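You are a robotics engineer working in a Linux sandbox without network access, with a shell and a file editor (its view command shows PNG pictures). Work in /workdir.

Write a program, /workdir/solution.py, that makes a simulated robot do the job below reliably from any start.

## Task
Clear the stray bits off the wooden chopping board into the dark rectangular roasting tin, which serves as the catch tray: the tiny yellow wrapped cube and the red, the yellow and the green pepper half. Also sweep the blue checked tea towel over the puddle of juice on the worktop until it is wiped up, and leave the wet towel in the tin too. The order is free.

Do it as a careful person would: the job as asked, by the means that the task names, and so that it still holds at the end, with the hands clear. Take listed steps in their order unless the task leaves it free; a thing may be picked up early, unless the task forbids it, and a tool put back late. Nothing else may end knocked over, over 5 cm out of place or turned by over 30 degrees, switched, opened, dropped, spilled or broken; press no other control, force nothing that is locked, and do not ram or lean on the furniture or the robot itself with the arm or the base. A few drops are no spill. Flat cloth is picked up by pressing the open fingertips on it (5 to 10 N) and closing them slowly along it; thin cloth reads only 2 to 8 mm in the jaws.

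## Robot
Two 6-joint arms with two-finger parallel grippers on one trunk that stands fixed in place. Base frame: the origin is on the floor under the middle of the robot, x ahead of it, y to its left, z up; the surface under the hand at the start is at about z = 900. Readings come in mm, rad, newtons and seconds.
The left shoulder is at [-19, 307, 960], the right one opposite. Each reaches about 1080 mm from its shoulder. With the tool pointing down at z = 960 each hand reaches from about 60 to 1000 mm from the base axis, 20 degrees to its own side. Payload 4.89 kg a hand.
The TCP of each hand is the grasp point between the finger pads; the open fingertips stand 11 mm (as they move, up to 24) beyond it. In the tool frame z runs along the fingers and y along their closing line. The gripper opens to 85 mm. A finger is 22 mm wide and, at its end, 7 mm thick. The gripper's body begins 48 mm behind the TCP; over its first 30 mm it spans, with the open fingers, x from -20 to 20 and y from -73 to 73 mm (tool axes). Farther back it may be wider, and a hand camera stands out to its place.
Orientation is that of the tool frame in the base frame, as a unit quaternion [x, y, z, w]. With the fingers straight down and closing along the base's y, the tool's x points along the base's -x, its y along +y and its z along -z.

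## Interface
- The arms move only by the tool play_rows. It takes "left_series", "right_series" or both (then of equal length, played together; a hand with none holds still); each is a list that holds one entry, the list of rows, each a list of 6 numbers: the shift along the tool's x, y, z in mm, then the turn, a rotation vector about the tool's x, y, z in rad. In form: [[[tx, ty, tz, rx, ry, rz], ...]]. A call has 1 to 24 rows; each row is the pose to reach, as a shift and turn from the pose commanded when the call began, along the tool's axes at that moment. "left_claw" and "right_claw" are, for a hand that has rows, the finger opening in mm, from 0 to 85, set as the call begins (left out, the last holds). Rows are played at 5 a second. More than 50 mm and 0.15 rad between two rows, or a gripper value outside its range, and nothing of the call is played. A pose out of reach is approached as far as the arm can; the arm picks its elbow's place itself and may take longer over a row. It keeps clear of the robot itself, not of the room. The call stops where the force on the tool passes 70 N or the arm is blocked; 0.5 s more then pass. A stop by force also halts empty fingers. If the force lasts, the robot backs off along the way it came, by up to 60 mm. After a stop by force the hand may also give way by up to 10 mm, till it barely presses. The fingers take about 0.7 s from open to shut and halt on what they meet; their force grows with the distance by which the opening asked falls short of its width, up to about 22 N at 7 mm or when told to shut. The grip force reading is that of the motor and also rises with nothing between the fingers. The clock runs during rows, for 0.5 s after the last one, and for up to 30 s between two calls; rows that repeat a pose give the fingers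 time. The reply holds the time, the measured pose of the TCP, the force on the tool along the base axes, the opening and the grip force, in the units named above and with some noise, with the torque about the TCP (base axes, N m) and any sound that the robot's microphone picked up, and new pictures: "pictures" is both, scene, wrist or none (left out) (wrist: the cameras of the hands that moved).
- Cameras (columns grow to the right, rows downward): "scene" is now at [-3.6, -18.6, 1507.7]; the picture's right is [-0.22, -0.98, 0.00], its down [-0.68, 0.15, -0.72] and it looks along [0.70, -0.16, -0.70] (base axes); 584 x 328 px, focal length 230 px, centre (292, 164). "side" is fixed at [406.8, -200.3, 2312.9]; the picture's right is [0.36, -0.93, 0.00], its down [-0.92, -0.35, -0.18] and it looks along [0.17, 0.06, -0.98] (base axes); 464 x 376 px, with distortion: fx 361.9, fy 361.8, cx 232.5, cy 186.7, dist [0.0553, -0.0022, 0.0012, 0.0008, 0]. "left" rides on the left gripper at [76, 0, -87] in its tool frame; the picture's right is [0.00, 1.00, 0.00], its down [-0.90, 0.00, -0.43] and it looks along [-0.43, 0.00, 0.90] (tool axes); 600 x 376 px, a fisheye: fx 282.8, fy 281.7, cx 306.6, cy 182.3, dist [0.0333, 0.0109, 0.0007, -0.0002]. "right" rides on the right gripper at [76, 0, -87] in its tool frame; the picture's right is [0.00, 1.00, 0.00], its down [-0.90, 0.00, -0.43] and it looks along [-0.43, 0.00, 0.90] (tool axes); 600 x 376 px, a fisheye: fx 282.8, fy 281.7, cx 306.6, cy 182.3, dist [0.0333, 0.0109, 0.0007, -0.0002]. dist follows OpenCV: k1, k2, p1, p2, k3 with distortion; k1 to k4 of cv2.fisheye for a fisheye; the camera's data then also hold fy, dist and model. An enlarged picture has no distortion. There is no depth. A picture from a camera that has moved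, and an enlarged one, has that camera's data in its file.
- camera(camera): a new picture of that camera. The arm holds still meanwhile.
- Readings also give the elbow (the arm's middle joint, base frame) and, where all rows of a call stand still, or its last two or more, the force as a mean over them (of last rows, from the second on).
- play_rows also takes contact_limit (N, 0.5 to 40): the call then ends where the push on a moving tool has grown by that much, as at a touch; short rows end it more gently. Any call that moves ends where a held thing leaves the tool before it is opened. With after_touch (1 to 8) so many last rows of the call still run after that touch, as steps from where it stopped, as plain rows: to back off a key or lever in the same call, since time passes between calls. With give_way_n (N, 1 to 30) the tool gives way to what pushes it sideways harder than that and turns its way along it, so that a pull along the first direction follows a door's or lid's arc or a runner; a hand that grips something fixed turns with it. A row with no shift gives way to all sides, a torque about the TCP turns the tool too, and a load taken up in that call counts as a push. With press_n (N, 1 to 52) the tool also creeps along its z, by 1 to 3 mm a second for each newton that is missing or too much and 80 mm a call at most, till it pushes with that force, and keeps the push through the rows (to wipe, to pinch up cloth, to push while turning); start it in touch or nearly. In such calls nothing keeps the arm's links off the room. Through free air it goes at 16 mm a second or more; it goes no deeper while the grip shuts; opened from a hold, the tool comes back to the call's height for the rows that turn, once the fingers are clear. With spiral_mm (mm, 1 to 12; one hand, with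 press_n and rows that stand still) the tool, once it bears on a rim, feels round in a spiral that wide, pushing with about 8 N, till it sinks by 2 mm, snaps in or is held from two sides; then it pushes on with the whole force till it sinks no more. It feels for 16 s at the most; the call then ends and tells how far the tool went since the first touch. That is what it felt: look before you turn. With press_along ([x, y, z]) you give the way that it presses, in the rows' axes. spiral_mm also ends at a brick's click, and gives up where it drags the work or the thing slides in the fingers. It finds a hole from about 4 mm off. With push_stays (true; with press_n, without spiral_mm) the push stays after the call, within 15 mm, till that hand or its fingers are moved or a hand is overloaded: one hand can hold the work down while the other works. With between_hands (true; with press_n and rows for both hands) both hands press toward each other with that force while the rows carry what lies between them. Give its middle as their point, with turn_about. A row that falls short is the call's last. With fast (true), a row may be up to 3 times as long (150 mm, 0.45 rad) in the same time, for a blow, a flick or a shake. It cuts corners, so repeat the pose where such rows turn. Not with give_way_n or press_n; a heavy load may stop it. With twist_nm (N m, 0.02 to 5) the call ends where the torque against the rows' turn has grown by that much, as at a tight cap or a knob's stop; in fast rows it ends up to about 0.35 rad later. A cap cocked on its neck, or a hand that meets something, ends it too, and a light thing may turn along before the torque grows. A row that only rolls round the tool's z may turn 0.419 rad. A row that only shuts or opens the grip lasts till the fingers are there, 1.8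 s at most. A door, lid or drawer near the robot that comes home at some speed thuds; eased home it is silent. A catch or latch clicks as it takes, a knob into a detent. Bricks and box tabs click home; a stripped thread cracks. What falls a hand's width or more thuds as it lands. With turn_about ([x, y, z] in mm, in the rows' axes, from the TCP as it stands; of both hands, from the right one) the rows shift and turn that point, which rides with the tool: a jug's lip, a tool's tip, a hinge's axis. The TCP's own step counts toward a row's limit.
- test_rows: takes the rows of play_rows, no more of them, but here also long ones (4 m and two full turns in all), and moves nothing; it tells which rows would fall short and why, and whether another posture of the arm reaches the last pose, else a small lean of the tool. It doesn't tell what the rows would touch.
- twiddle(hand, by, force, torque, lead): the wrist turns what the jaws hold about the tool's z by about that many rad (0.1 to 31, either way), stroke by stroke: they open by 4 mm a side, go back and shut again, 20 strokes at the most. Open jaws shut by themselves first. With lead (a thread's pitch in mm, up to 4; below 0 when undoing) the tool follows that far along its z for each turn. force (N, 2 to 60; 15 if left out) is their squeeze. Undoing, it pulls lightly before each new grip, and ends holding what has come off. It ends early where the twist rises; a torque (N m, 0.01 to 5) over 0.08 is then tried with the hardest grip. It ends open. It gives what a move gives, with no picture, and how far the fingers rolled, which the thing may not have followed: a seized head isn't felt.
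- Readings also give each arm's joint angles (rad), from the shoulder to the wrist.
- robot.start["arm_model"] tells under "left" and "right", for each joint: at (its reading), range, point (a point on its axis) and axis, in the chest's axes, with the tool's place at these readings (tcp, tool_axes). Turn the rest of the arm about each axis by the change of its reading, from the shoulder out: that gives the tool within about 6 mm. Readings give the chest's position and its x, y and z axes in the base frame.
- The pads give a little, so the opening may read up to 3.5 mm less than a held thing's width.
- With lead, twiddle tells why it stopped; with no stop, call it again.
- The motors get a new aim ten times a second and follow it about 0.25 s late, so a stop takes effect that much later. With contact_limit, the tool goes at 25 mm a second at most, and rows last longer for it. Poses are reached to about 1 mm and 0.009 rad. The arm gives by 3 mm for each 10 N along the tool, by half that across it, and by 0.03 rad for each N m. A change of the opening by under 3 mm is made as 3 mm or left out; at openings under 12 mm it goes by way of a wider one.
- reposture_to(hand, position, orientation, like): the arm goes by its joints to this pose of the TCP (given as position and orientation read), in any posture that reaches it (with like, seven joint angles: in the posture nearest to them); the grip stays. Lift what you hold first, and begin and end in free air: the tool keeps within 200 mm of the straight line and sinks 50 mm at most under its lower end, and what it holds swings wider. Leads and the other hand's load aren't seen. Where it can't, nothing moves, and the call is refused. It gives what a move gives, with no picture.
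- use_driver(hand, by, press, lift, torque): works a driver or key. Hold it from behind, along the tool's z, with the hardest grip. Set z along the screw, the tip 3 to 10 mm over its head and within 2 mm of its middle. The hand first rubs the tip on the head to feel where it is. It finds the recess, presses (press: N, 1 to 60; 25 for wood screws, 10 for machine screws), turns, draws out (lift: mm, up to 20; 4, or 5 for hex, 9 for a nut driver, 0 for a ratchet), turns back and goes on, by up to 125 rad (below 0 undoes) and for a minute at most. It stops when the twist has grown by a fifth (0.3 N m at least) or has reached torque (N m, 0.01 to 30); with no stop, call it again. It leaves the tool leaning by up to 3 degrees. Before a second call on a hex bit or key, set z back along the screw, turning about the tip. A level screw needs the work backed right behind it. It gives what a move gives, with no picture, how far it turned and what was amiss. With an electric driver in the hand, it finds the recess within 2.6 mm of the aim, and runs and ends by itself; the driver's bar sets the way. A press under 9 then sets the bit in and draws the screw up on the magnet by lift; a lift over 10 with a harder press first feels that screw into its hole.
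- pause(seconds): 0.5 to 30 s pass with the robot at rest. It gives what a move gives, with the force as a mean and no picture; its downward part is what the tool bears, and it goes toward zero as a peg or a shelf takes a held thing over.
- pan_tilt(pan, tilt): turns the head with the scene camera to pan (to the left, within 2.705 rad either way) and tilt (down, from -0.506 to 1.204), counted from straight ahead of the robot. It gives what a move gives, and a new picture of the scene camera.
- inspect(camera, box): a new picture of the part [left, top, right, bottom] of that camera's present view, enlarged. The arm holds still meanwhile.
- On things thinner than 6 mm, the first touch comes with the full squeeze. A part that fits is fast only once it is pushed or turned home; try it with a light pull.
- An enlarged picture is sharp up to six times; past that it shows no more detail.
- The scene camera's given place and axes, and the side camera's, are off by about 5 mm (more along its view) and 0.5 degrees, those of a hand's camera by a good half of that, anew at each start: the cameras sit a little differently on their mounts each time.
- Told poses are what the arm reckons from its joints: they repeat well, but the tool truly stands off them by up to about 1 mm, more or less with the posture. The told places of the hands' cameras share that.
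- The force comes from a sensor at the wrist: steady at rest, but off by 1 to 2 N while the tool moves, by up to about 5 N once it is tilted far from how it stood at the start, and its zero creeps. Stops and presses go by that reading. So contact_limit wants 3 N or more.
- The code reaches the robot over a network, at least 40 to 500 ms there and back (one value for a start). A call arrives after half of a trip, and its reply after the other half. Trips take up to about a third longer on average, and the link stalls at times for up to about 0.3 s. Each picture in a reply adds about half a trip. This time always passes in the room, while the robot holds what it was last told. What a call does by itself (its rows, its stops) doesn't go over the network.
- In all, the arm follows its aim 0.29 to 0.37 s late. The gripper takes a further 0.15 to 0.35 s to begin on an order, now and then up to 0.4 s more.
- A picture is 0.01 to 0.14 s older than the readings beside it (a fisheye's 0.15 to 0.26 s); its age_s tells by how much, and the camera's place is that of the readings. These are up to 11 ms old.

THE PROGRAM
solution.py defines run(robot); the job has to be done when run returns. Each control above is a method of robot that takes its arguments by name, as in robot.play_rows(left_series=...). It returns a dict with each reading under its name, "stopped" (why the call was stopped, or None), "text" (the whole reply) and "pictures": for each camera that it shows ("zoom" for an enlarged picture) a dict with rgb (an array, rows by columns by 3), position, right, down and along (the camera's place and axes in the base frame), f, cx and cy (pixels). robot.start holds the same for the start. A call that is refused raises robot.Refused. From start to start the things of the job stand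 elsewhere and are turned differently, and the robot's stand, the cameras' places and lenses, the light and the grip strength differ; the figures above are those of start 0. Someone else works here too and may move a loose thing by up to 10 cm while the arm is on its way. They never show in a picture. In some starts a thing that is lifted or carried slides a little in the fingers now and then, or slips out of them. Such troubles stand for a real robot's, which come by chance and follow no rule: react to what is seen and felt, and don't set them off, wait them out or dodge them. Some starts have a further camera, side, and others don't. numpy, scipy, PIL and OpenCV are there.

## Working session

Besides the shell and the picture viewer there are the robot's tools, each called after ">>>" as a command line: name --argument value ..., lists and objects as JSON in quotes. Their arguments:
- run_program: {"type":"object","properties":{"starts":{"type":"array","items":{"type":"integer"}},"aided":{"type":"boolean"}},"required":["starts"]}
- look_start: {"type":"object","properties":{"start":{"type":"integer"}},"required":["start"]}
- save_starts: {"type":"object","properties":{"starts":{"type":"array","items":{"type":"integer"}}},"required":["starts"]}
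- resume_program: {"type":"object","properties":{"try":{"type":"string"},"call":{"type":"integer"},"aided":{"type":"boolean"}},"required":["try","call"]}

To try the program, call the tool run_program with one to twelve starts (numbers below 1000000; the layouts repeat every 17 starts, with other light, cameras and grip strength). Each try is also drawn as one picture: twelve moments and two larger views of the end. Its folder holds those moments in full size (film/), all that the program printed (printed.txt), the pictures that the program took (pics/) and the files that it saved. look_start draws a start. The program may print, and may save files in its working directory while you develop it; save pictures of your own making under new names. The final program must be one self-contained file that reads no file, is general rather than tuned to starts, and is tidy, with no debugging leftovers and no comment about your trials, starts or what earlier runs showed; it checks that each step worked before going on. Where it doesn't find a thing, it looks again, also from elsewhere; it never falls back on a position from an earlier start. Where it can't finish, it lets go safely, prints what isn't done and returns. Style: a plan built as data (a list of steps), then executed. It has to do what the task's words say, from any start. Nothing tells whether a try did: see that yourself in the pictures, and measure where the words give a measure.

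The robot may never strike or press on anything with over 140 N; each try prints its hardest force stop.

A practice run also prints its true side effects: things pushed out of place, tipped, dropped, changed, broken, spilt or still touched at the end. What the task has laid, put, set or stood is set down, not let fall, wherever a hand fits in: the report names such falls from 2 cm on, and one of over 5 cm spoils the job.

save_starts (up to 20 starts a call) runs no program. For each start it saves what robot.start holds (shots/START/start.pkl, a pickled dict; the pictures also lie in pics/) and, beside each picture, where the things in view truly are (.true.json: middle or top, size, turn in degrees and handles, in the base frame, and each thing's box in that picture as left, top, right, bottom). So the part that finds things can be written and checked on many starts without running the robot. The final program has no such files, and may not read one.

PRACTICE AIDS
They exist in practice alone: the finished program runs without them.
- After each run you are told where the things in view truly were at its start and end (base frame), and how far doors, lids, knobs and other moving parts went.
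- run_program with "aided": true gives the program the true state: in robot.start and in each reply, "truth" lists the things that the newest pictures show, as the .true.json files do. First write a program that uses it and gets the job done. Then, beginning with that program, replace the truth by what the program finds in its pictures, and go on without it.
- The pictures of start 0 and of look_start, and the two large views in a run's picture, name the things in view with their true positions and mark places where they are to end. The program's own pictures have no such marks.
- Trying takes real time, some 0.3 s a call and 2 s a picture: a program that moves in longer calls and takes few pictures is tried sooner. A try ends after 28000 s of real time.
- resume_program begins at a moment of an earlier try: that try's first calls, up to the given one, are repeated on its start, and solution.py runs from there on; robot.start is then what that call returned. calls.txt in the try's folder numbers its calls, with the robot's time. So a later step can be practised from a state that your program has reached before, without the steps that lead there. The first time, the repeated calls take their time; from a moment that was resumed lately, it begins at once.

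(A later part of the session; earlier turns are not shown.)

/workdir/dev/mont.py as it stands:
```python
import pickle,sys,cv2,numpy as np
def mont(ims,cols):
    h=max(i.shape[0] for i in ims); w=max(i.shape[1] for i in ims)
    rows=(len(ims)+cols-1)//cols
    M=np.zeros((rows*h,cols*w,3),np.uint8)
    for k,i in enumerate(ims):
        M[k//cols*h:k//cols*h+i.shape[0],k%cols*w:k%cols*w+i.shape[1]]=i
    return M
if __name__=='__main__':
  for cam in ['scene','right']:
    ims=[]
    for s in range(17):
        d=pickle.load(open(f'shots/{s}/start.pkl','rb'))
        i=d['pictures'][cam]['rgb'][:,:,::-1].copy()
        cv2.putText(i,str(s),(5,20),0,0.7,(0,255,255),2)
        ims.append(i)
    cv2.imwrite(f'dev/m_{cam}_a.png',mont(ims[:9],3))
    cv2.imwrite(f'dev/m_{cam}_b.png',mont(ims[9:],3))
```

>>> run_program --starts '[68,69,70,71,72,73,74,75,76,77,78,79]'

```text
start 68: the program ran to its end; ended at 327 s after 137 calls; force stops 0; side effects: none; picture: runs/025_start68/film.png
truly, at the start (base frame, mm): green pepper half middle [767.0, -295.0, 936.0], turned -148.0 degrees; roasting tin middle [390.0, -250.0, 932.0], turned -90.0 degrees; red pepper half middle [636.0, -342.0, 934.0], turned -148.0 degrees; yellow pepper half middle [681.0, -179.0, 933.0], turned -90.0 degrees; stock cube middle [610.0, -200.0, 923.0], turned -80.0 degrees; tea towel middle [690.0, -682.0, 903.0], its own corners [[853.0, -802.0, 901.0], [851.0, -797.0, 903.0], [844.0, -798.0, 904.0], [840.0, -797.0, 906.0]], 26% lying open; spring onion middle [380.0, 148.0, 904.0], turned -90.0 degrees; spring onion middle [452.0, 197.0, 904.0], turned -90.0 degrees; spring onion middle [425.0, 264.0, 905.0], turned -90.0 degrees; sea bream middle [725.0,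 40.0, 919.0]; sea bream middle [712.0, -52.0, 920.0]; baking dish middle [745.0, -4.0, 931.0], turned -82.0 degrees; top sea bream middle [787.0, -24.0, 928.0]; chopping board middle [698.0, -300.0, 909.0], turned -78.0 degrees; oil bowl middle [717.0, -444.0, 937.0], turned -90.0 degrees
truly, at the end (base frame, mm): green pepper half middle [343.0, -168.0, 922.0], turned -169.0 degrees; roasting tin middle [390.0, -250.0, 932.0], turned -90.0 degrees; red pepper half middle [333.0, -336.0, 920.0], turned -112.0 degrees; yellow pepper half middle [425.0, -169.0, 919.0], turned -93.0 degrees; stock cube middle [429.0, -340.0, 909.0], turned -90.0 degrees; tea towel middle [387.0, -263.0, 936.0], its own corners [[503.0, -295.0, 905.0], [410.0, -195.0, 905.0], [433.0, -190.0, 905.0], [428.0, -193.0, 907.0]], 11% lying open; spring onion middle [425.0, 264.0, 905.0], turned -90.0 degrees; teaspoon middle [410.0, 450.0, 907.0], turned -82.0 degrees; spring onion middle [452.0, 197.0, 904.0], turned -90.0 degrees; spring onion middle [380.0, 148.0, 904.0], turned -90.0 degrees; pastry brush middle [490.0, 470.0, 906.0], turned -75.0 degrees
truly, parts that move: kitchen scale tare button slides from 0 (shut) to 2 (open) mm: -0 at the start, -0 to -0 on the way, -0 at the end; right middle cupboard door turns from 0 (shut) to 108 (open) degrees: 0 at the start, 0 to 0 on the way, 0 at the end; top pan unit pan drawer slides from 0 (shut) to 475 (open) mm: 0 at the start, 0 to 0 on the way, 0 at the end
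The job is done.

start 69: the program ran to its end; ended at 308 s after 138 calls; force stops 0; side effects: none; picture: runs/025_start69/film.png
truly, at the start (base frame, mm): green pepper half middle [776.0, -237.0, 936.0], turned 97.0 degrees; roasting tin middle [390.0, -250.0, 932.0], turned -90.0 degrees; red pepper half middle [681.0, -309.0, 934.0], turned -97.0 degrees; yellow pepper half middle [681.0, -179.0, 933.0], turned -90.0 degrees; stock cube middle [612.0, -167.0, 923.0], turned -97.0 degrees; tea towel middle [690.0, -682.0, 903.0], its own corners [[853.0, -802.0, 901.0], [851.0, -797.0, 903.0], [844.0, -798.0, 904.0], [840.0, -797.0, 906.0]], 26% lying open; spring onion middle [380.0, 148.0, 904.0], turned -90.0 degrees; spring onion middle [452.0, 197.0, 904.0], turned -90.0 degrees; spring onion middle [425.0, 264.0, 905.0], turned -90.0 degrees
truly, at the end (base frame, mm): green pepper half middle [320.0, -194.0, 922.0], turned 104.0 degrees; roasting tin middle [390.0, -250.0, 932.0], turned -90.0 degrees; red pepper half middle [339.0, -336.0, 920.0], turned -111.0 degrees; yellow pepper half middle [419.0, -168.0, 919.0], turned -89.0 degrees; stock cube middle [430.0, -339.0, 909.0], turned -89.0 degrees; tea towel middle [393.0, -272.0, 939.0], its own corners [[461.0, -332.0, 912.0], [377.0, -191.0, 905.0], [400.0, -191.0, 905.0], [455.0, -245.0, 905.0]], 11% lying open; spring onion middle [425.0, 264.0, 905.0], turned -90.0 degrees; teaspoon middle [410.0, 450.0, 907.0], turned -82.0 degrees; spring onion middle [452.0, 197.0, 904.0], turned -90.0 degrees; spring onion middle [380.0, 148.0, 904.0], turned -90.0 degrees; pastry brush middle [490.0, 470.0, 906.0], turned -75.0 degrees
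truly, parts that move: kitchen scale tare button slides from 0 (shut) to 2 (open) mm: -0 at the start, -0 to -0 on the way, -0 at the end; right middle cupboard door turns from 0 (shut) to 108 (open) degrees: 0 at the start, 0 to 0 on the way, 0 at the end; top pan unit pan drawer slides from 0 (shut) to 475 (open) mm: 0 at the start, 0 to 0 on the way, 0 at the end
The job is done.

start 70: the program ran to its end; ended at 337 s after 138 calls; force stops 0; side effects: none; picture: runs/025_start70/film.png
truly, at the start (base frame, mm): green pepper half middle [769.0, -227.0, 936.0], turned 174.0 degrees; roasting tin middle [390.0, -200.0, 932.0], turned -90.0 degrees; red pepper half middle [635.0, -250.0, 934.0], turned 135.0 degrees; yellow pepper half middle [588.0, -153.0, 933.0], turned 2.0 degrees; stock cube middle [644.0, -343.0, 923.0], turned 73.0 degrees; tea towel middle [690.0, -632.0, 903.0], its own corners [[853.0, -752.0, 901.0], [851.0, -747.0, 903.0], [844.0, -748.0, 904.0], [840.0, -747.0, 906.0]], 26% lying open; spring onion middle [380.0, 198.0, 904.0], turned -90.0 degrees; spring onion middle [452.0, 247.0, 904.0], turned -90.0 degrees; spring onion middle [425.0, 314.0, 905.0], turned -90.0 degrees; oil bowl middle [717.0, -394.0, 937.0], turned -90.0 degrees; chopping board middle [698.0, -250.0, 909.0], turned -78.0 degrees; sea bream middle [712.0, -2.0, 920.0]; sea bream middle [725.0, 90.0, 919.0]
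truly, at the end (base frame, mm): green pepper half middle [337.0, -119.0, 922.0], turned -171.0 degrees; roasting tin middle [390.0, -200.0, 932.0], turned -90.0 degrees; red pepper half middle [342.0, -296.0, 920.0], turned 67.0 degrees; yellow pepper half middle [423.0, -119.0, 919.0], turned 1.0 degrees; stock cube middle [430.0, -290.0, 909.0], turned 0.0 degrees; tea towel middle [394.0, -208.0, 935.0], its own corners [[475.0, -252.0, 905.0], [423.0, -142.0, 916.0], [424.0, -134.0, 924.0], [432.0, -106.0, 914.0]], 13% lying open; spring onion middle [425.0, 314.0, 905.0], turned -90.0 degrees; spring onion middle [452.0, 247.0, 904.0], turned -90.0 degrees; spring onion middle [380.0, 198.0, 904.0], turned -90.0 degrees; teaspoon middle [410.0, 500.0, 907.0], turned -82.0 degrees
truly, parts that move: kitchen scale tare button slides from 0 (shut) to 2 (open) mm: -0 at the start, -0 to -0 on the way, -0 at the end; right middle cupboard door turns from 0 (shut) to 108 (open) degrees: 0 at the start, 0 to 0 on the way, 0 at the end; top pan unit pan drawer slides from 0 (shut) to 475 (open) mm: 0 at the start, 0 to 0 on the way, 0 at the end
The job is done.

start 71: the program ran to its end; ended at 346 s after 155 calls; force stops 0; side effects: none; picture: runs/025_start71/film.png
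truly, at the start (base frame, mm): green pepper half middle [767.0, -295.0, 936.0], turned -148.0 degrees; roasting tin middle [390.0, -250.0, 932.0], turned -90.0 degrees; red pepper half middle [625.0, -319.0, 934.0], turned 31.0 degrees; yellow pepper half middle [593.0, -198.0, 933.0], turned -86.0 degrees; stock cube middle [644.0, -439.0, 923.0], turned 101.0 degrees; tea towel middle [690.0, -682.0, 903.0], its own corners [[853.0, -802.0, 901.0], [851.0, -797.0, 903.0], [844.0, -798.0, 904.0], [839.0, -798.0, 906.0]], 26% lying open; oil bowl middle [717.0, -444.0, 937.0], turned -90.0 degrees; spring onion middle [380.0, 148.0, 904.0], turned -90.0 degrees; spring onion middle [452.0, 197.0, 904.0], turned -90.0 degrees; chopping board middle [698.0, -300.0, 909.0], turned -78.0 degrees; spring onion middle [425.0, 264.0, 905.0], turned -90.0 degrees
truly, at the end (base frame, mm): green pepper half middle [341.0, -169.0, 922.0], turned -171.0 degrees; roasting tin middle [390.0, -250.0, 932.0], turned -90.0 degrees; red pepper half middle [344.0, -348.0, 920.0], turned -31.0 degrees; yellow pepper half middle [432.0, -169.0, 919.0], turned -89.0 degrees; stock cube middle [428.0, -340.0, 909.0], turned 90.0 degrees; tea towel middle [379.0, -252.0, 935.0], its own corners [[404.0, -176.0, 933.0], [454.0, -174.0, 919.0], [445.0, -166.0, 922.0], [418.0, -143.0, 931.0]], 11% lying open; spring onion middle [425.0, 264.0, 905.0], turned -90.0 degrees; teaspoon middle [410.0, 450.0, 907.0], turned -82.0 degrees; spring onion middle [452.0, 197.0, 904.0], turned -90.0 degrees; spring onion middle [380.0, 148.0, 904.0], turned -90.0 degrees; pastry brush middle [490.0, 470.0, 906.0], turned -75.0 degrees
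truly, parts that move: kitchen scale tare button slides from 0 (shut) to 2 (open) mm: -0 at the start, -0 to -0 on the way, -0 at the end; right middle cupboard door turns from 0 (shut) to 108 (open) degrees: 0 at the start, 0 to 0 on the way, 0 at the end; top pan unit pan drawer slides from 0 (shut) to 475 (open) mm: 0 at the start, 0 to 0 on the way, 0 at the end
The red pepper half was not caught by the fingers.
The job is done.

start 72: the program ran to its end; ended at 324 s after 138 calls; force stops 0; side effects: none; picture: runs/025_start72/film.png
truly, at the start (base frame, mm): green pepper half middle [767.0, -295.0, 936.0], turned -148.0 degrees; roasting tin middle [390.0, -250.0, 932.0], turned -90.0 degrees; red pepper half middle [617.0, -335.0, 934.0], turned -97.0 degrees; yellow pepper half middle [681.0, -179.0, 933.0], turned -90.0 degrees; stock cube middle [578.0, -242.0, 923.0], turned 17.0 degrees; tea towel middle [690.0, -682.0, 903.0], its own corners [[853.0, -802.0, 901.0], [851.0, -797.0, 903.0], [844.0, -798.0, 904.0], [840.0, -797.0, 906.0]], 26% lying open; spring onion middle [380.0, 148.0, 904.0], turned -90.0 degrees; oil bowl middle [717.0, -444.0, 937.0], turned -90.0 degrees; spring onion middle [452.0, 197.0, 904.0], turned -90.0 degrees; chopping board middle [698.0, -300.0, 909.0], turned -78.0 degrees; spring onion middle [425.0, 264.0, 905.0], turned -90.0 degrees; wrapped cucumber middle [876.0, -409.0, 937.0], turned -158.0 degrees
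truly, at the end (base frame, mm): green pepper half middle [344.0, -167.0, 922.0], turned -167.0 degrees; roasting tin middle [390.0, -250.0, 932.0], turned -90.0 degrees; red pepper half middle [334.0, -336.0, 920.0], turned -114.0 degrees; yellow pepper half middle [433.0, -168.0, 919.0], turned -88.0 degrees; stock cube middle [428.0, -341.0, 909.0], turned 0.0 degrees; tea towel middle [378.0, -266.0, 937.0], its own corners [[448.0, -395.0, 905.0], [434.0, -191.0, 905.0], [438.0, -193.0, 906.0], [442.0, -152.0, 915.0]], 14% lying open; spring onion middle [425.0, 264.0, 905.0], turned -90.0 degrees; teaspoon middle [410.0, 450.0, 907.0], turned -82.0 degrees; spring onion middle [452.0, 197.0, 904.0], turned -90.0 degrees; spring onion middle [380.0, 148.0, 904.0], turned -90.0 degrees; pastry brush middle [490.0, 470.0, 906.0], turned -75.0 degrees
truly, parts that move: kitchen scale tare button slides from 0 (shut) to 2 (open) mm: -0 at the start, -0 to -0 on the way, -0 at the end; right middle cupboard door turns from 0 (shut) to 108 (open) degrees: 0 at the start, 0 to 0 on the way, 0 at the end; top pan unit pan drawer slides from 0 (shut) to 475 (open) mm: 0 at the start, 0 to 0 on the way, 0 at the end
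The job is done.

start 73: the program ran to its end; ended at 320 s after 135 calls; force stops 0; side effects: none; picture: runs/025_start73/film.png
truly, at the start (base frame, mm): green pepper half middle [767.0, -295.0, 936.0], turned -148.0 degrees; roasting tin middle [390.0, -250.0, 932.0], turned -90.0 degrees; red pepper half middle [621.0, -319.0, 934.0], turned 145.0 degrees; yellow pepper half middle [681.0, -179.0, 933.0], turned -90.0 degrees; stock cube middle [630.0, -485.0, 923.0], turned 109.0 degrees; tea towel middle [690.0, -682.0, 903.0], its own corners [[853.0, -802.0, 901.0], [851.0, -797.0, 903.0], [844.0, -798.0, 904.0], [839.0, -798.0, 906.0]], 26% lying open; spring onion middle [380.0, 148.0, 904.0], turned -90.0 degrees; oil bowl middle [717.0, -444.0, 937.0], turned -90.0 degrees; spring onion middle [452.0, 197.0, 904.0], turned -90.0 degrees; spring onion middle [425.0, 264.0, 905.0], turned -90.0 degrees
truly, at the end (base frame, mm): green pepper half middle [339.0, -169.0, 922.0], turned -171.0 degrees; roasting tin middle [390.0, -250.0, 932.0], turned -90.0 degrees; red pepper half middle [333.0, -337.0, 920.0], turned 152.0 degrees; yellow pepper half middle [421.0, -169.0, 919.0], turned -93.0 degrees; stock cube middle [430.0, -342.0, 909.0], turned -180.0 degrees; tea towel middle [382.0, -254.0, 933.0], its own corners [[431.0, -229.0, 905.0], [423.0, -216.0, 906.0], [425.0, -222.0, 907.0], [448.0, -209.0, 905.0]], 12% lying open; spring onion middle [425.0, 264.0, 905.0], turned -90.0 degrees; teaspoon middle [410.0, 450.0, 907.0], turned -82.0 degrees; spring onion middle [452.0, 197.0, 904.0], turned -90.0 degrees; spring onion middle [380.0, 148.0, 904.0], turned -90.0 degrees; pastry brush middle [490.0,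 470.0, 906.0], turned -75.0 degrees
truly, parts that move: kitchen scale tare button slides from 0 (shut) to 2 (open) mm: -0 at the start, -0 to -0 on the way, -0 at the end; right middle cupboard door turns from 0 (shut) to 108 (open) degrees: 0 at the start, 0 to 0 on the way, 0 at the end; top pan unit pan drawer slides from 0 (shut) to 475 (open) mm: 0 at the start, 0 to 0 on the way, 0 at the end
The job is done.

start 74: the program ran to its end; ended at 299 s after 136 calls; force stops 0; side effects: none; picture: runs/025_start74/film.png
truly, at the start (base frame, mm): green pepper half middle [767.0, -295.0, 936.0], turned -148.0 degrees; roasting tin middle [390.0, -250.0, 932.0], turned -90.0 degrees; red pepper half middle [638.0, -281.0, 934.0], turned 95.0 degrees; yellow pepper half middle [596.0, -188.0, 933.0], turned -90.0 degrees; stock cube middle [639.0, -354.0, 923.0], turned -45.0 degrees; tea towel middle [690.0, -682.0, 903.0], its own corners [[853.0, -802.0, 901.0], [851.0, -797.0, 903.0], [844.0, -798.0, 904.0], [839.0, -798.0, 906.0]], 26% lying open; oil bowl middle [717.0, -444.0, 937.0], turned -90.0 degrees; chopping board middle [698.0, -300.0, 909.0], turned -78.0 degrees; spring onion middle [380.0, 148.0, 904.0], turned -90.0 degrees; spring onion middle [452.0, 197.0, 904.0], turned -90.0 degrees; spring onion middle [425.0, 264.0, 905.0], turned -90.0 degrees; wrapped cucumber middle [876.0, -409.0, 937.0], turned -158.0 degrees
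truly, at the end (base frame, mm): green pepper half middle [337.0, -163.0, 922.0], turned -169.0 degrees; roasting tin middle [390.0, -250.0, 932.0], turned -90.0 degrees; red pepper half middle [344.0, -339.0, 920.0], turned 12.0 degrees; yellow pepper half middle [427.0, -167.0, 919.0], turned -89.0 degrees; stock cube middle [435.0, -341.0, 909.0], turned -2.0 degrees; tea towel middle [375.0, -257.0, 934.0], its own corners [[421.0, -155.0, 923.0], [427.0, -159.0, 942.0], [432.0, -164.0, 942.0], [433.0, -169.0, 946.0]], 11% lying open; spring onion middle [425.0, 264.0, 905.0], turned -90.0 degrees; teaspoon middle [410.0, 450.0, 907.0], turned -82.0 degrees; spring onion middle [452.0, 197.0, 904.0], turned -90.0 degrees; spring onion middle [380.0, 148.0, 904.0], turned -90.0 degrees; pastry brush middle [490.0, 470.0, 906.0], turned -75.0 degrees
truly, parts that move: kitchen scale tare button slides from 0 (shut) to 2 (open) mm: -0 at the start, -0 to -0 on the way, -0 at the end; right middle cupboard door turns from 0 (shut) to 108 (open) degrees: 0 at the start, 0 to 0 on the way, 0 at the end; top pan unit pan drawer slides from 0 (shut) to 475 (open) mm: 0 at the start, 0 to 0 on the way, 0 at the end
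The job is done.

start 75: the program ran to its end; ended at 425 s after 177 calls; force stops 0; side effects: none; picture: runs/025_start75/film.png
truly, at the start (base frame, mm): green pepper half middle [767.0, -295.0, 936.0], turned -148.0 degrees; roasting tin middle [390.0, -250.0, 932.0], turned -90.0 degrees; red pepper half middle [627.0, -335.0, 934.0], turned -122.0 degrees; yellow pepper half middle [651.0, -200.0, 933.0], turned 116.0 degrees; stock cube middle [636.0, -458.0, 923.0], turned -168.0 degrees; tea towel middle [690.0, -682.0, 903.0], its own corners [[853.0, -802.0, 901.0], [851.0, -797.0, 903.0], [844.0, -798.0, 904.0], [839.0, -798.0, 906.0]], 26% lying open; spring onion middle [380.0, 148.0, 904.0], turned -90.0 degrees; spring onion middle [452.0, 197.0, 904.0], turned -90.0 degrees; oil bowl middle [717.0, -444.0, 937.0], turned -90.0 degrees; spring onion middle [425.0, 264.0, 905.0], turned -90.0 degrees; sea bream middle [725.0, 40.0, 919.0]; sea bream middle [712.0, -52.0, 920.0]; baking dish middle [745.0, -4.0, 931.0], turned -82.0 degrees; chopping board middle [698.0, -300.0, 909.0], turned -78.0 degrees; top sea bream middle [787.0, -24.0, 928.0]; wrapped cucumber middle [876.0, -409.0, 937.0], turned -158.0 degrees
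truly, at the end (base frame, mm): green pepper half middle [340.0, -167.0, 922.0], turned -171.0 degrees; roasting tin middle [390.0, -250.0, 932.0], turned -90.0 degrees; red pepper half middle [330.0, -337.0, 920.0], turned -94.0 degrees; yellow pepper half middle [426.0, -165.0, 919.0], turned 59.0 degrees; stock cube middle [439.0, -357.0, 909.0], turned 164.0 degrees; tea towel middle [404.0, -273.0, 932.0], its own corners [[435.0, -329.0, 905.0], [446.0, -322.0, 906.0], [436.0, -223.0, 913.0], [307.0, -190.0, 906.0]], 11% lying open; spring onion middle [425.0, 264.0, 905.0], turned -90.0 degrees; teaspoon middle [410.0, 450.0, 907.0], turned -82.0 degrees; spring onion middle [452.0, 197.0, 904.0], turned -90.0 degrees; spring onion middle [380.0, 148.0, 904.0], turned -90.0 degrees; pastry brush middle [490.0, 470.0, 906.0], turned -75.0 degrees
truly, parts that move: kitchen scale tare button slides from 0 (shut) to 2 (open) mm: -0 at the start, -0 to -0 on the way, -0 at the end; right middle cupboard door turns from 0 (shut) to 108 (open) degrees: 0 at the start, 0 to 0 on the way, 0 at the end; top pan unit pan drawer slides from 0 (shut) to 475 (open) mm: 0 at the start, 0 to 0 on the way, 0 at the end
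The job is done.

start 76: the program ran to its end; ended at 355 s after 138 calls; force stops 0; side effects: none; picture: runs/025_start76/film.png
truly, at the start (base frame, mm): green pepper half middle [817.0, -395.0, 936.0], turned -148.0 degrees; roasting tin middle [436.0, -349.0, 932.0], turned -90.0 degrees; red pepper half middle [690.0, -431.0, 934.0], turned -149.0 degrees; yellow pepper half middle [776.0, -284.0, 933.0], turned 176.0 degrees; stock cube middle [665.0, -343.0, 923.0], turned -127.0 degrees; tea towel middle [740.0, -782.0, 903.0], its own corners [[903.0, -902.0, 901.0], [901.0, -897.0, 903.0], [894.0, -898.0, 904.0], [890.0, -897.0, 906.0]], 26% lying open; spring onion middle [430.0, 48.0, 904.0], turned -90.0 degrees; spring onion middle [502.0, 97.0, 904.0], turned -90.0 degrees; spring onion middle [475.0, 164.0, 905.0], turned -90.0 degrees; teaspoon middle [460.0, 350.0, 907.0], turned -82.0 degrees; sea bream middle [775.0, -60.0, 919.0]; sea bream middle [762.0, -152.0, 920.0]; pastry brush middle [540.0, 370.0, 906.0], turned -75.0 degrees; baking dish middle [795.0, -104.0, 931.0], turned -82.0 degrees
truly, at the end (base frame, mm): green pepper half middle [386.0, -268.0, 922.0], turned -175.0 degrees; roasting tin middle [436.0, -349.0, 932.0], turned -90.0 degrees; red pepper half middle [383.0, -435.0, 920.0], turned -112.0 degrees; yellow pepper half middle [479.0, -268.0, 919.0], turned -90.0 degrees; stock cube middle [476.0, -439.0, 909.0], turned -178.0 degrees; tea towel middle [439.0, -366.0, 935.0], its own corners [[548.0, -445.0, 905.0], [479.0, -377.0, 911.0], [467.0, -289.0, 905.0], [461.0, -290.0, 907.0]], 10% lying open; teaspoon middle [460.0, 350.0, 907.0], turned -82.0 degrees; pastry brush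 middle [540.0, 370.0, 906.0], turned -75.0 degrees; spring onion middle [475.0, 164.0, 905.0], turned -90.0 degrees
truly, parts that move: kitchen scale tare button slides from 0 (shut) to 2 (open) mm: -0 at the start, -0 to -0 on the way, -0 at the end; right middle cupboard door turns from 0 (shut) to 108 (open) degrees: 0 at the start, 0 to 0 on the way, 0 at the end; top pan unit pan drawer slides from 0 (shut) to 475 (open) mm: 0 at the start, 0 to 0 on the way, 0 at the end
The job is done.

start 77: the program ran to its end; ended at 317 s after 145 calls; force stops 0; side effects: none; picture: runs/025_start77/film.png
truly, at the start (base frame, mm): green pepper half middle [767.0, -295.0, 936.0], turned -148.0 degrees; roasting tin middle [390.0, -250.0, 932.0], turned -90.0 degrees; red pepper half middle [609.0, -315.0, 934.0], turned -171.0 degrees; yellow pepper half middle [681.0, -179.0, 933.0], turned -90.0 degrees; stock cube middle [677.0, -244.0, 923.0], turned -1.0 degrees; tea towel middle [690.0, -682.0, 903.0], its own corners [[853.0, -802.0, 901.0], [851.0, -797.0, 903.0], [844.0, -798.0, 904.0], [840.0, -797.0, 906.0]], 26% lying open; spring onion middle [380.0, 148.0, 904.0], turned -90.0 degrees; spring onion middle [452.0, 197.0, 904.0], turned -90.0 degrees; spring onion middle [425.0, 264.0, 905.0], turned -90.0 degrees; sea bream middle [712.0, -52.0, 920.0]; sea bream middle [725.0, 40.0, 919.0]
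truly, at the end (base frame, mm): green pepper half middle [344.0, -167.0, 922.0], turned -168.0 degrees; roasting tin middle [390.0, -250.0, 932.0], turned -90.0 degrees; red pepper half middle [336.0, -341.0, 920.0], turned -170.0 degrees; yellow pepper half middle [424.0, -166.0, 919.0], turned -94.0 degrees; stock cube middle [431.0, -343.0, 909.0], turned 88.0 degrees; tea towel middle [383.0, -257.0, 934.0], its own corners [[408.0, -184.0, 905.0], [415.0, -207.0, 905.0], [430.0, -204.0, 905.0], [433.0, -202.0, 906.0]], 12% lying open; spring onion middle [425.0, 264.0, 905.0], turned -90.0 degrees; teaspoon middle [410.0, 450.0, 907.0], turned -82.0 degrees; spring onion middle [452.0, 197.0, 904.0], turned -90.0 degrees; spring onion middle [380.0, 148.0, 904.0], turned -90.0 degrees; pastry brush middle [490.0, 470.0, 906.0], turned -75.0 degrees
truly, parts that move: kitchen scale tare button slides from 0 (shut) to 2 (open) mm: -0 at the start, -0 to -0 on the way, -0 at the end; right middle cupboard door turns from 0 (shut) to 108 (open) degrees: 0 at the start, 0 to 0 on the way, 0 at the end; top pan unit pan drawer slides from 0 (shut) to 475 (open) mm: 0 at the start, 0 to 0 on the way, 0 at the end
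The fingers met something on the way down to the red pepper half.
The job is done.

start 78: the program ran to its end; ended at 356 s after 155 calls; force stops 0; side effects: none; picture: runs/025_start78/film.png
truly, at the start (base frame, mm): green pepper half middle [767.0, -245.0, 936.0], turned -148.0 degrees; roasting tin middle [369.0, -293.0, 932.0], turned -89.0 degrees; red pepper half middle [626.0, -223.0, 934.0], turned -46.0 degrees; yellow pepper half middle [681.0, -129.0, 933.0], turned -90.0 degrees; stock cube middle [620.0, -358.0, 923.0], turned -131.0 degrees; tea towel middle [690.0, -632.0, 903.0], its own corners [[853.0, -752.0, 901.0], [851.0, -747.0, 903.0], [844.0, -748.0, 904.0], [839.0, -748.0, 906.0]], 26% lying open; spring onion middle [380.0, 198.0, 904.0], turned -90.0 degrees; spring onion middle [452.0, 247.0, 904.0], turned -90.0 degrees; spring onion middle [425.0, 314.0, 905.0], turned -90.0 degrees; oil bowl middle [717.0, -394.0, 937.0], turned -90.0 degrees; sea bream middle [725.0, 90.0, 919.0]; sea bream middle [712.0, -2.0, 920.0]; chopping board middle [698.0, -250.0, 909.0], turned -78.0 degrees; baking dish middle [745.0, 46.0, 931.0], turned -82.0 degrees; top sea bream middle [787.0, 26.0, 928.0]
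truly, at the end (base frame, mm): green pepper half middle [318.0, -212.0, 922.0], turned -168.0 degrees; roasting tin middle [369.0, -293.0, 932.0], turned -89.0 degrees; red pepper half middle [319.0, -379.0, 920.0], turned -111.0 degrees; yellow pepper half middle [407.0, -210.0, 919.0], turned -85.0 degrees; stock cube middle [410.0, -382.0, 909.0], turned -179.0 degrees; tea towel middle [373.0, -296.0, 933.0], its own corners [[408.0, -242.0, 905.0], [398.0, -247.0, 907.0], [402.0, -262.0, 905.0], [408.0, -247.0, 908.0]], 12% lying open; spring onion middle [425.0, 314.0, 905.0], turned -90.0 degrees; spring onion middle [452.0, 247.0, 904.0], turned -90.0 degrees; spring onion middle [380.0, 198.0, 904.0], turned -90.0 degrees; teaspoon middle [410.0, 500.0, 907.0], turned -82.0 degrees
truly, parts that move: kitchen scale tare button slides from 0 (shut) to 2 (open) mm: -0 at the start, -0 to -0 on the way, -0 at the end; right middle cupboard door turns from 0 (shut) to 108 (open) degrees: 0 at the start, 0 to 0 on the way, 0 at the end; top pan unit pan drawer slides from 0 (shut) to 475 (open) mm: 0 at the start, 0 to 0 on the way, 0 at the end
The yellow cube was not caught by the fingers.
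The job is done.

start 79: the program ran to its end; ended at 293 s after 138 calls; force stops 0; side effects: none; picture: runs/025_start79/film.png
truly, at the start (base frame, mm): green pepper half middle [767.0, -295.0, 936.0], turned -148.0 degrees; roasting tin middle [374.0, -229.0, 932.0], turned -86.0 degrees; red pepper half middle [640.0, -333.0, 934.0], turned -10.0 degrees; yellow pepper half middle [681.0, -179.0, 933.0], turned -90.0 degrees; stock cube middle [630.0, -410.0, 923.0], turned -90.0 degrees; tea towel middle [690.0, -682.0, 903.0], its own corners [[853.0, -802.0, 901.0], [851.0, -797.0, 903.0], [844.0, -798.0, 904.0], [840.0, -797.0, 906.0]], 26% lying open; spring onion middle [380.0, 148.0, 904.0], turned -90.0 degrees; spring onion middle [452.0, 197.0, 904.0], turned -90.0 degrees; spring onion middle [425.0, 264.0, 905.0], turned -90.0 degrees; sea bream middle [712.0, -52.0, 920.0]; oil bowl middle [717.0, -444.0, 937.0], turned -90.0 degrees
truly, at the end (base frame, mm): green pepper half middle [318.0, -151.0, 922.0], turned -165.0 degrees; roasting tin middle [374.0, -229.0, 932.0], turned -86.0 degrees; red pepper half middle [333.0, -322.0, 920.0], turned 13.0 degrees; yellow pepper half middle [403.0, -143.0, 919.0], turned -90.0 degrees; stock cube middle [427.0, -320.0, 909.0], turned -90.0 degrees; tea towel middle [373.0, -226.0, 935.0], its own corners [[388.0, -178.0, 905.0], [379.0, -179.0, 925.0], [373.0, -186.0, 913.0], [396.0, -180.0, 926.0]], 11% lying open; spring onion middle [425.0, 264.0, 905.0], turned -90.0 degrees; teaspoon middle [410.0, 450.0, 907.0], turned -82.0 degrees; spring onion middle [452.0, 197.0, 904.0], turned -90.0 degrees; spring onion middle [380.0, 148.0, 904.0], turned -90.0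 degrees; pastry brush middle [490.0, 470.0, 906.0], turned -75.0 degrees
truly, parts that move: kitchen scale tare button slides from 0 (shut) to 2 (open) mm: -0 at the start, -0 to -0 on the way, -0 at the end; right middle cupboard door turns from 0 (shut) to 108 (open) degrees: 0 at the start, 0 to 0 on the way, 0 at the end; top pan unit pan drawer slides from 0 (shut) to 475 (open) mm: 0 at the start, 0 to 0 on the way, 0 at the end
The job is done.
```

```bash
cd /workdir && cat dev/endm.py && python dev/endm.py 025 && cat runs/025_start75/calls.txt | cut -c1-150 | sed -n 1,180p | awk '{print}' | head -190
```

```text
# for each run: puddle before, puddle place at the end, tin at the end (from the program's own zoom pictures)
import sys,glob,cv2; sys.path.insert(0,'/workdir/dev')
from mont import mont
ims=[]
for r in sorted(glob.glob(f'runs/{sys.argv[1]}_start*'),key=lambda r:int(r.split('start')[1])):
    z=sorted(glob.glob(r+'/pics/*zoom.png'))
    for f in (z[0],z[-1],z[-2]):
        im=cv2.resize(cv2.imread(f),(200,200),interpolation=cv2.INTER_AREA); cv2.putText(im,r.split('start')[1],(4,14),0,0.5,(0,255,255),1); ims.append(im)
cv2.imwrite('dev/v.png',mont(ims,9))
1 3.0 s play_rows
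2 6.0 s play_rows
3 6.2 s camera
4 10.3 s play_rows
5 10.5 s camera
6 14.6 s play_rows
7 14.8 s inspect
8 18.4 s play_rows
9 18.6 s inspect
10 22.3 s play_rows
11 22.5 s inspect
12 26.1 s play_rows
13 26.4 s inspect
14 30.5 s play_rows
15 30.7 s inspect
16 32.7 s pan_tilt
17 33.1 s camera
18 36.9 s play_rows
19 37.1 s inspect
20 40.6 s play_rows
21 40.9 s inspect
22 43.8 s play_rows
23 44.0 s inspect
24 47.4 s play_rows
25 47.6 s inspect
26 49.1 s play_rows
27 54.2 s play_rows
28 55.9 s play_rows
29 57.5 s play_rows
30 59.0 s play_rows
31 60.8 s play_rows
32 62.6 s play_rows
33 64.1 s play_rows
34 66.9 s play_rows
35 70.2 s play_rows
36 70.5 s camera
37 77.0 s play_rows
38 78.9 s play_rows
39 81.4 s play_rows
40 84.5 s play_rows
41 84.8 s inspect
42 88.5 s play_rows
43 88.7 s inspect
44 92.0 s play_rows
45 92.2 s inspect
46 93.8 s play_rows
47 99.1 s play_rows
48 100.4 s play_rows
49 102.0 s play_rows
50 103.5 s play_rows
51 105.4 s play_rows
52 107.2 s play_rows
53 109.4 s play_rows
54 110.9 s play_rows
55 113.6 s play_rows
56 117.3 s play_rows
57 117.5 s camera
58 124.2 s play_rows
59 126.2 s play_rows
60 128.7 s play_rows
61 131.8 s play_rows
62 132.0 s inspect
63 135.7 s play_rows
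64 136.0 s inspect
65 139.7 s play_rows
66 139.9 s inspect
67 141.4 s play_rows
68 146.8 s play_rows
69 148.3 s play_rows
70 149.8 s play_rows
71 151.6 s play_rows
72 152.9 s play_rows
73 155.4 s play_rows
74 158.9 s play_rows
75 159.2 s camera
76 166.0 s play_rows
77 168.1 s play_rows
78 170.6 s play_rows
79 173.7 s play_rows
80 174.0 s inspect
81 178.2 s play_rows
82 178.5 s inspect
83 181.7 s play_rows
84 182.0 s inspect
85 183.5 s play_rows
86 188.9 s play_rows
87 190.2 s play_rows
88 191.5 s play_rows
89 193.3 s play_rows
90 195.1 s play_rows
91 196.4 s play_rows
92 199.0 s play_rows
93 203.7 s play_rows
94 203.9 s camera
95 210.5 s play_rows
96 212.4 s play_rows
97 215.0 s play_rows
98 218.1 s play_rows
99 218.3 s inspect
100 222.2 s play_rows
101 222.4 s inspect
102 226.3 s play_rows
103 226.6 s inspect
104 231.3 s play_rows
105 231.5 s inspect
106 234.6 s play_rows
107 234.8 s camera
108 242.1 s play_rows
109 243.8 s play_rows
110 246.1 s play_rows
111 249.2 s play_rows
112 252.2 s play_rows
113 254.7 s play_rows
114 257.5 s play_rows
115 259.6 s play_rows
116 259.8 s camera
117 264.8 s play_rows
118 267.9 s play_rows
119 271.0 s play_rows
120 274.1 s play_rows
121 277.2 s play_rows
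122 280.4 s play_rows
123 283.5 s play_rows
124 288.2 s play_rows
125 293.9 s play_rows
126 295.0 s play_rows
127 295.2 s inspect
128 299.9 s play_rows
129 300.1 s camera
130 304.3 s play_rows
131 309.8 s play_rows
132 312.1 s play_rows
133 314.5 s play_rows
134 316.8 s play_rows
135 321.1 s play_rows
136 321.3 s inspect
137 323.5 s play_rows
138 323.7 s inspect
139 326.4 s play_rows
140 326.6 s inspect
141 329.7 s play_rows
142 329.9 s camera
143 335.9 s play_rows
144 337.6 s play_rows
145 340.4 s play_rows
146 343.2 s play_rows
147 345.4 s play_rows
148 348.1 s play_rows
149 350.8 s play_rows
150 352.9 s play_rows
151 355.1 s play_rows
152 357.2 s play_rows
153 359.1 s play_rows
154 361.2 s play_rows
155 364.1 s play_rows
156 366.2 s play_rows
157 369.1 s play_rows
158 372.7 s play_rows
159 374.9 s play_rows
160 376.8 s play_rows
161 378.9 s play_rows
162 380.6 s play_rows
163 382.3 s play_rows
164 388.0 s play_rows
165 389.1 s play_rows
166 393.7 s play_rows
167 393.9 s camera
168 399.9 s play_rows
169 405.2 s play_rows
170 407.7 s play_rows
171 410.0 s play_rows
172 412.3 s play_rows
173 416.6 s play_rows
174 417.0 s inspect
175 421.5 s play_rows
176 421.7 s inspect
177 425.0 s play_rows
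```

View /workdir/runs/025_start75/film.png

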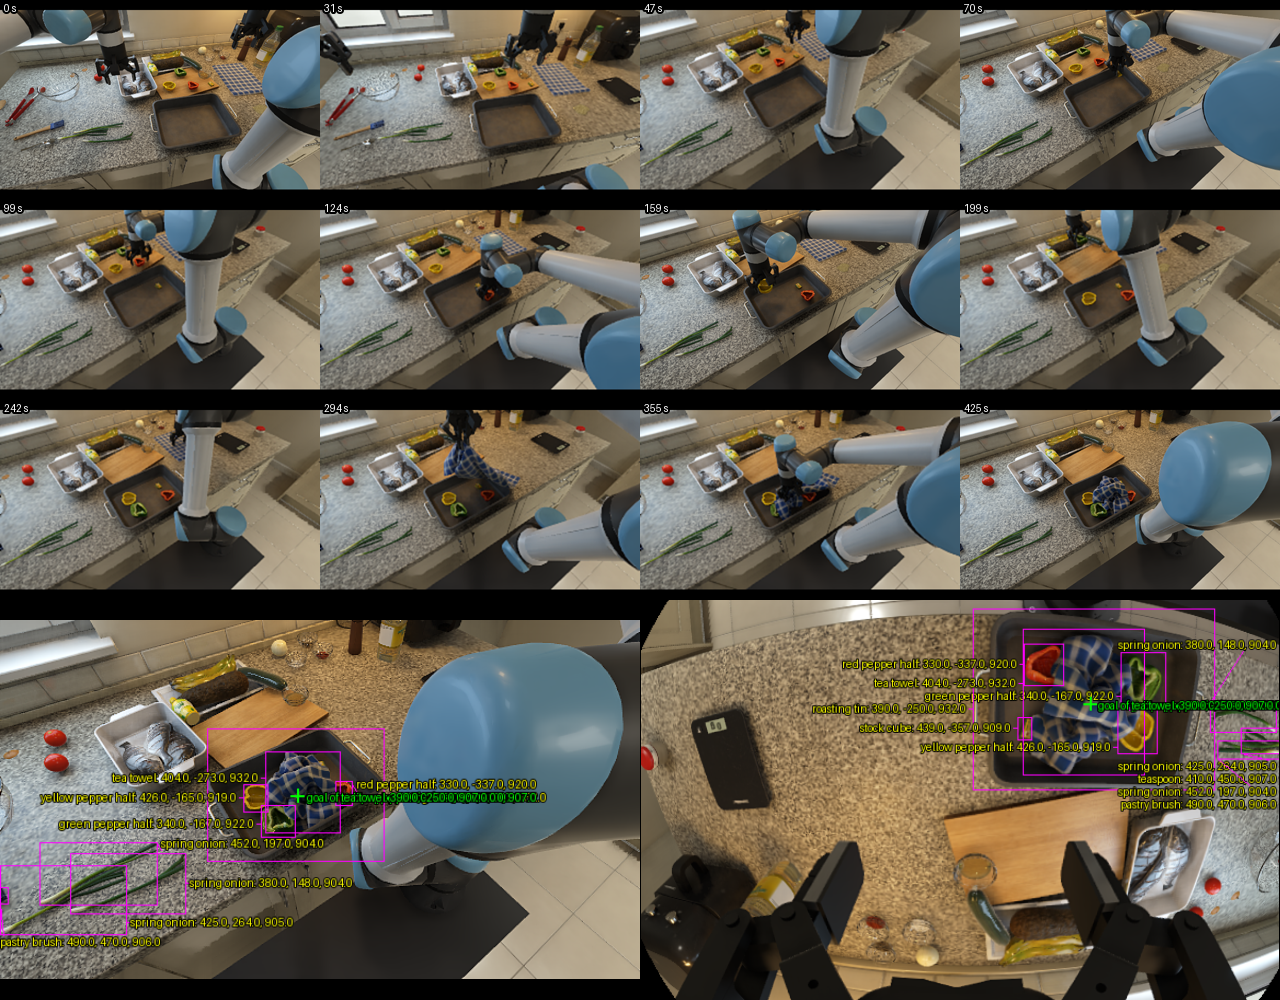

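View /workdir/dev/v.png

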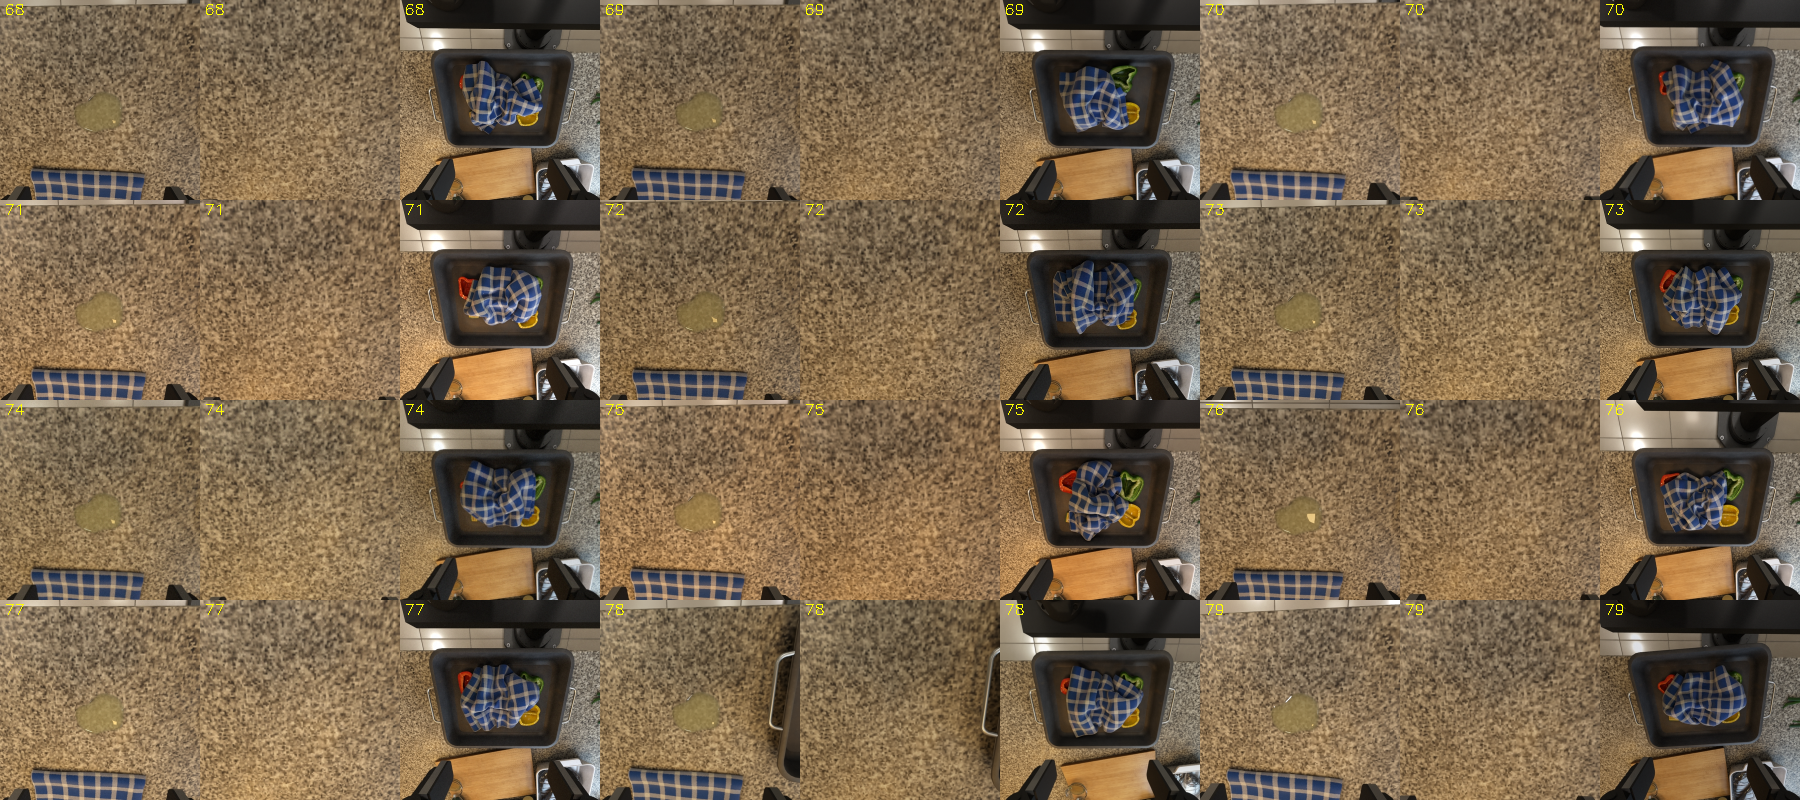

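```bash
cd /workdir && cat dev/zm.py && python dev/zm.py 025 7 71:9-15,77:9-15,78:5-11 && grep -n "" runs/025_start77/calls.txt | sed -n 38,60p; ls runs/025_start77 runs/025_start77/pics | head -60
```

```text
# zm.py RUN start:first-last ... : zoom pictures of tries in order (index among the zooms)
import sys,glob,cv2,os; sys.path.insert(0,'/workdir/dev')
from mont import mont
ims=[]; cols=int(sys.argv[2])
for spec in sys.argv[3:]:
    s,r=spec.split(':'); z=sorted(glob.glob(f'runs/{sys.argv[1]}_start{s}/pics/*zoom.png'))
    for part in r.split(','):
        a,_,b=part.partition('-')
        for k in range(int(a),int(b or a)+1):
            im=cv2.resize(cv2.imread(z[k]),(260,260),interpolation=cv2.INTER_AREA)
            cv2.putText(im,f'{s}:{k} #{os.path.basename(z[k])[:3]}',(4,16),0,0.55,(0,255,255),2); ims.append(im)
cv2.imwrite('dev/v.png',mont(ims,cols))
runs/025_start77:
calls.txt
film
film.png
pics
printed.txt
solution.py

runs/025_start77/pics:
000_left.json
000_left.png
000_right.json
000_right.png
000_scene.json
000_scene.png
000_side.json
000_side.png
003_right.json
003_right.png
006_right.json
006_right.png
009_zoom.json
009_zoom.png
011_zoom.json
011_zoom.png
014_zoom.json
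014_zoom.png
016_zoom.json
016_zoom.png
019_zoom.json
019_zoom.png
020_scene.json
020_scene.png
021_scene.json
021_scene.png
023_zoom.json
023_zoom.png
026_zoom.json
026_zoom.png
028_zoom.json
028_zoom.png
043_scene.json
043_scene.png
050_zoom.json
050_zoom.png
052_zoom.json
052_zoom.png
055_zoom.json
055_zoom.png
061_zoom.json
061_zoom.png
064_zoom.json
064_zoom.png
078_scene.json
078_scene.png
085_zoom.json
085_zoom.png
087_zoom.json
087_zoom.png
090_zoom.jsonTraceback (most recent call last):
  File "/workdir/dev/zm.py", line 6, in <module>
    s,r=spec.split(':'); z=sorted(glob.glob(f'runs/{sys.argv[1]}_start{s}/pics/*zoom.png'))
    ^^^
ValueError: too many values to unpack (expected 2)
```

View /workdir/dev/v.png

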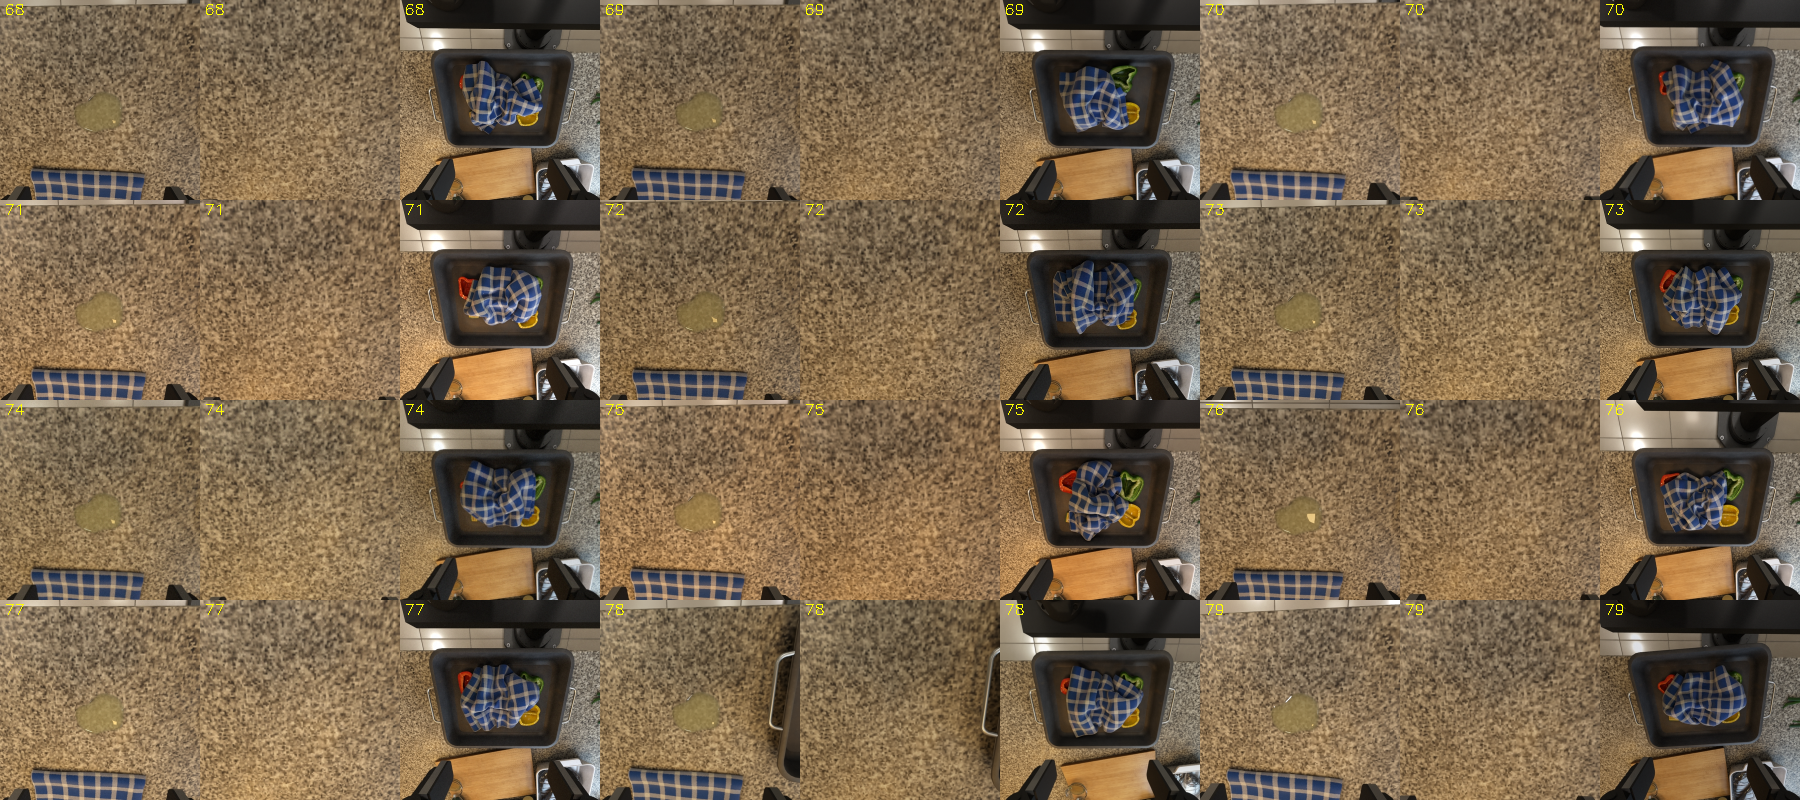

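```bash
cd /workdir && python dev/zm.py 025 6 71:8-13 77:8-13 78:5-10
```

```text
(no output)
```

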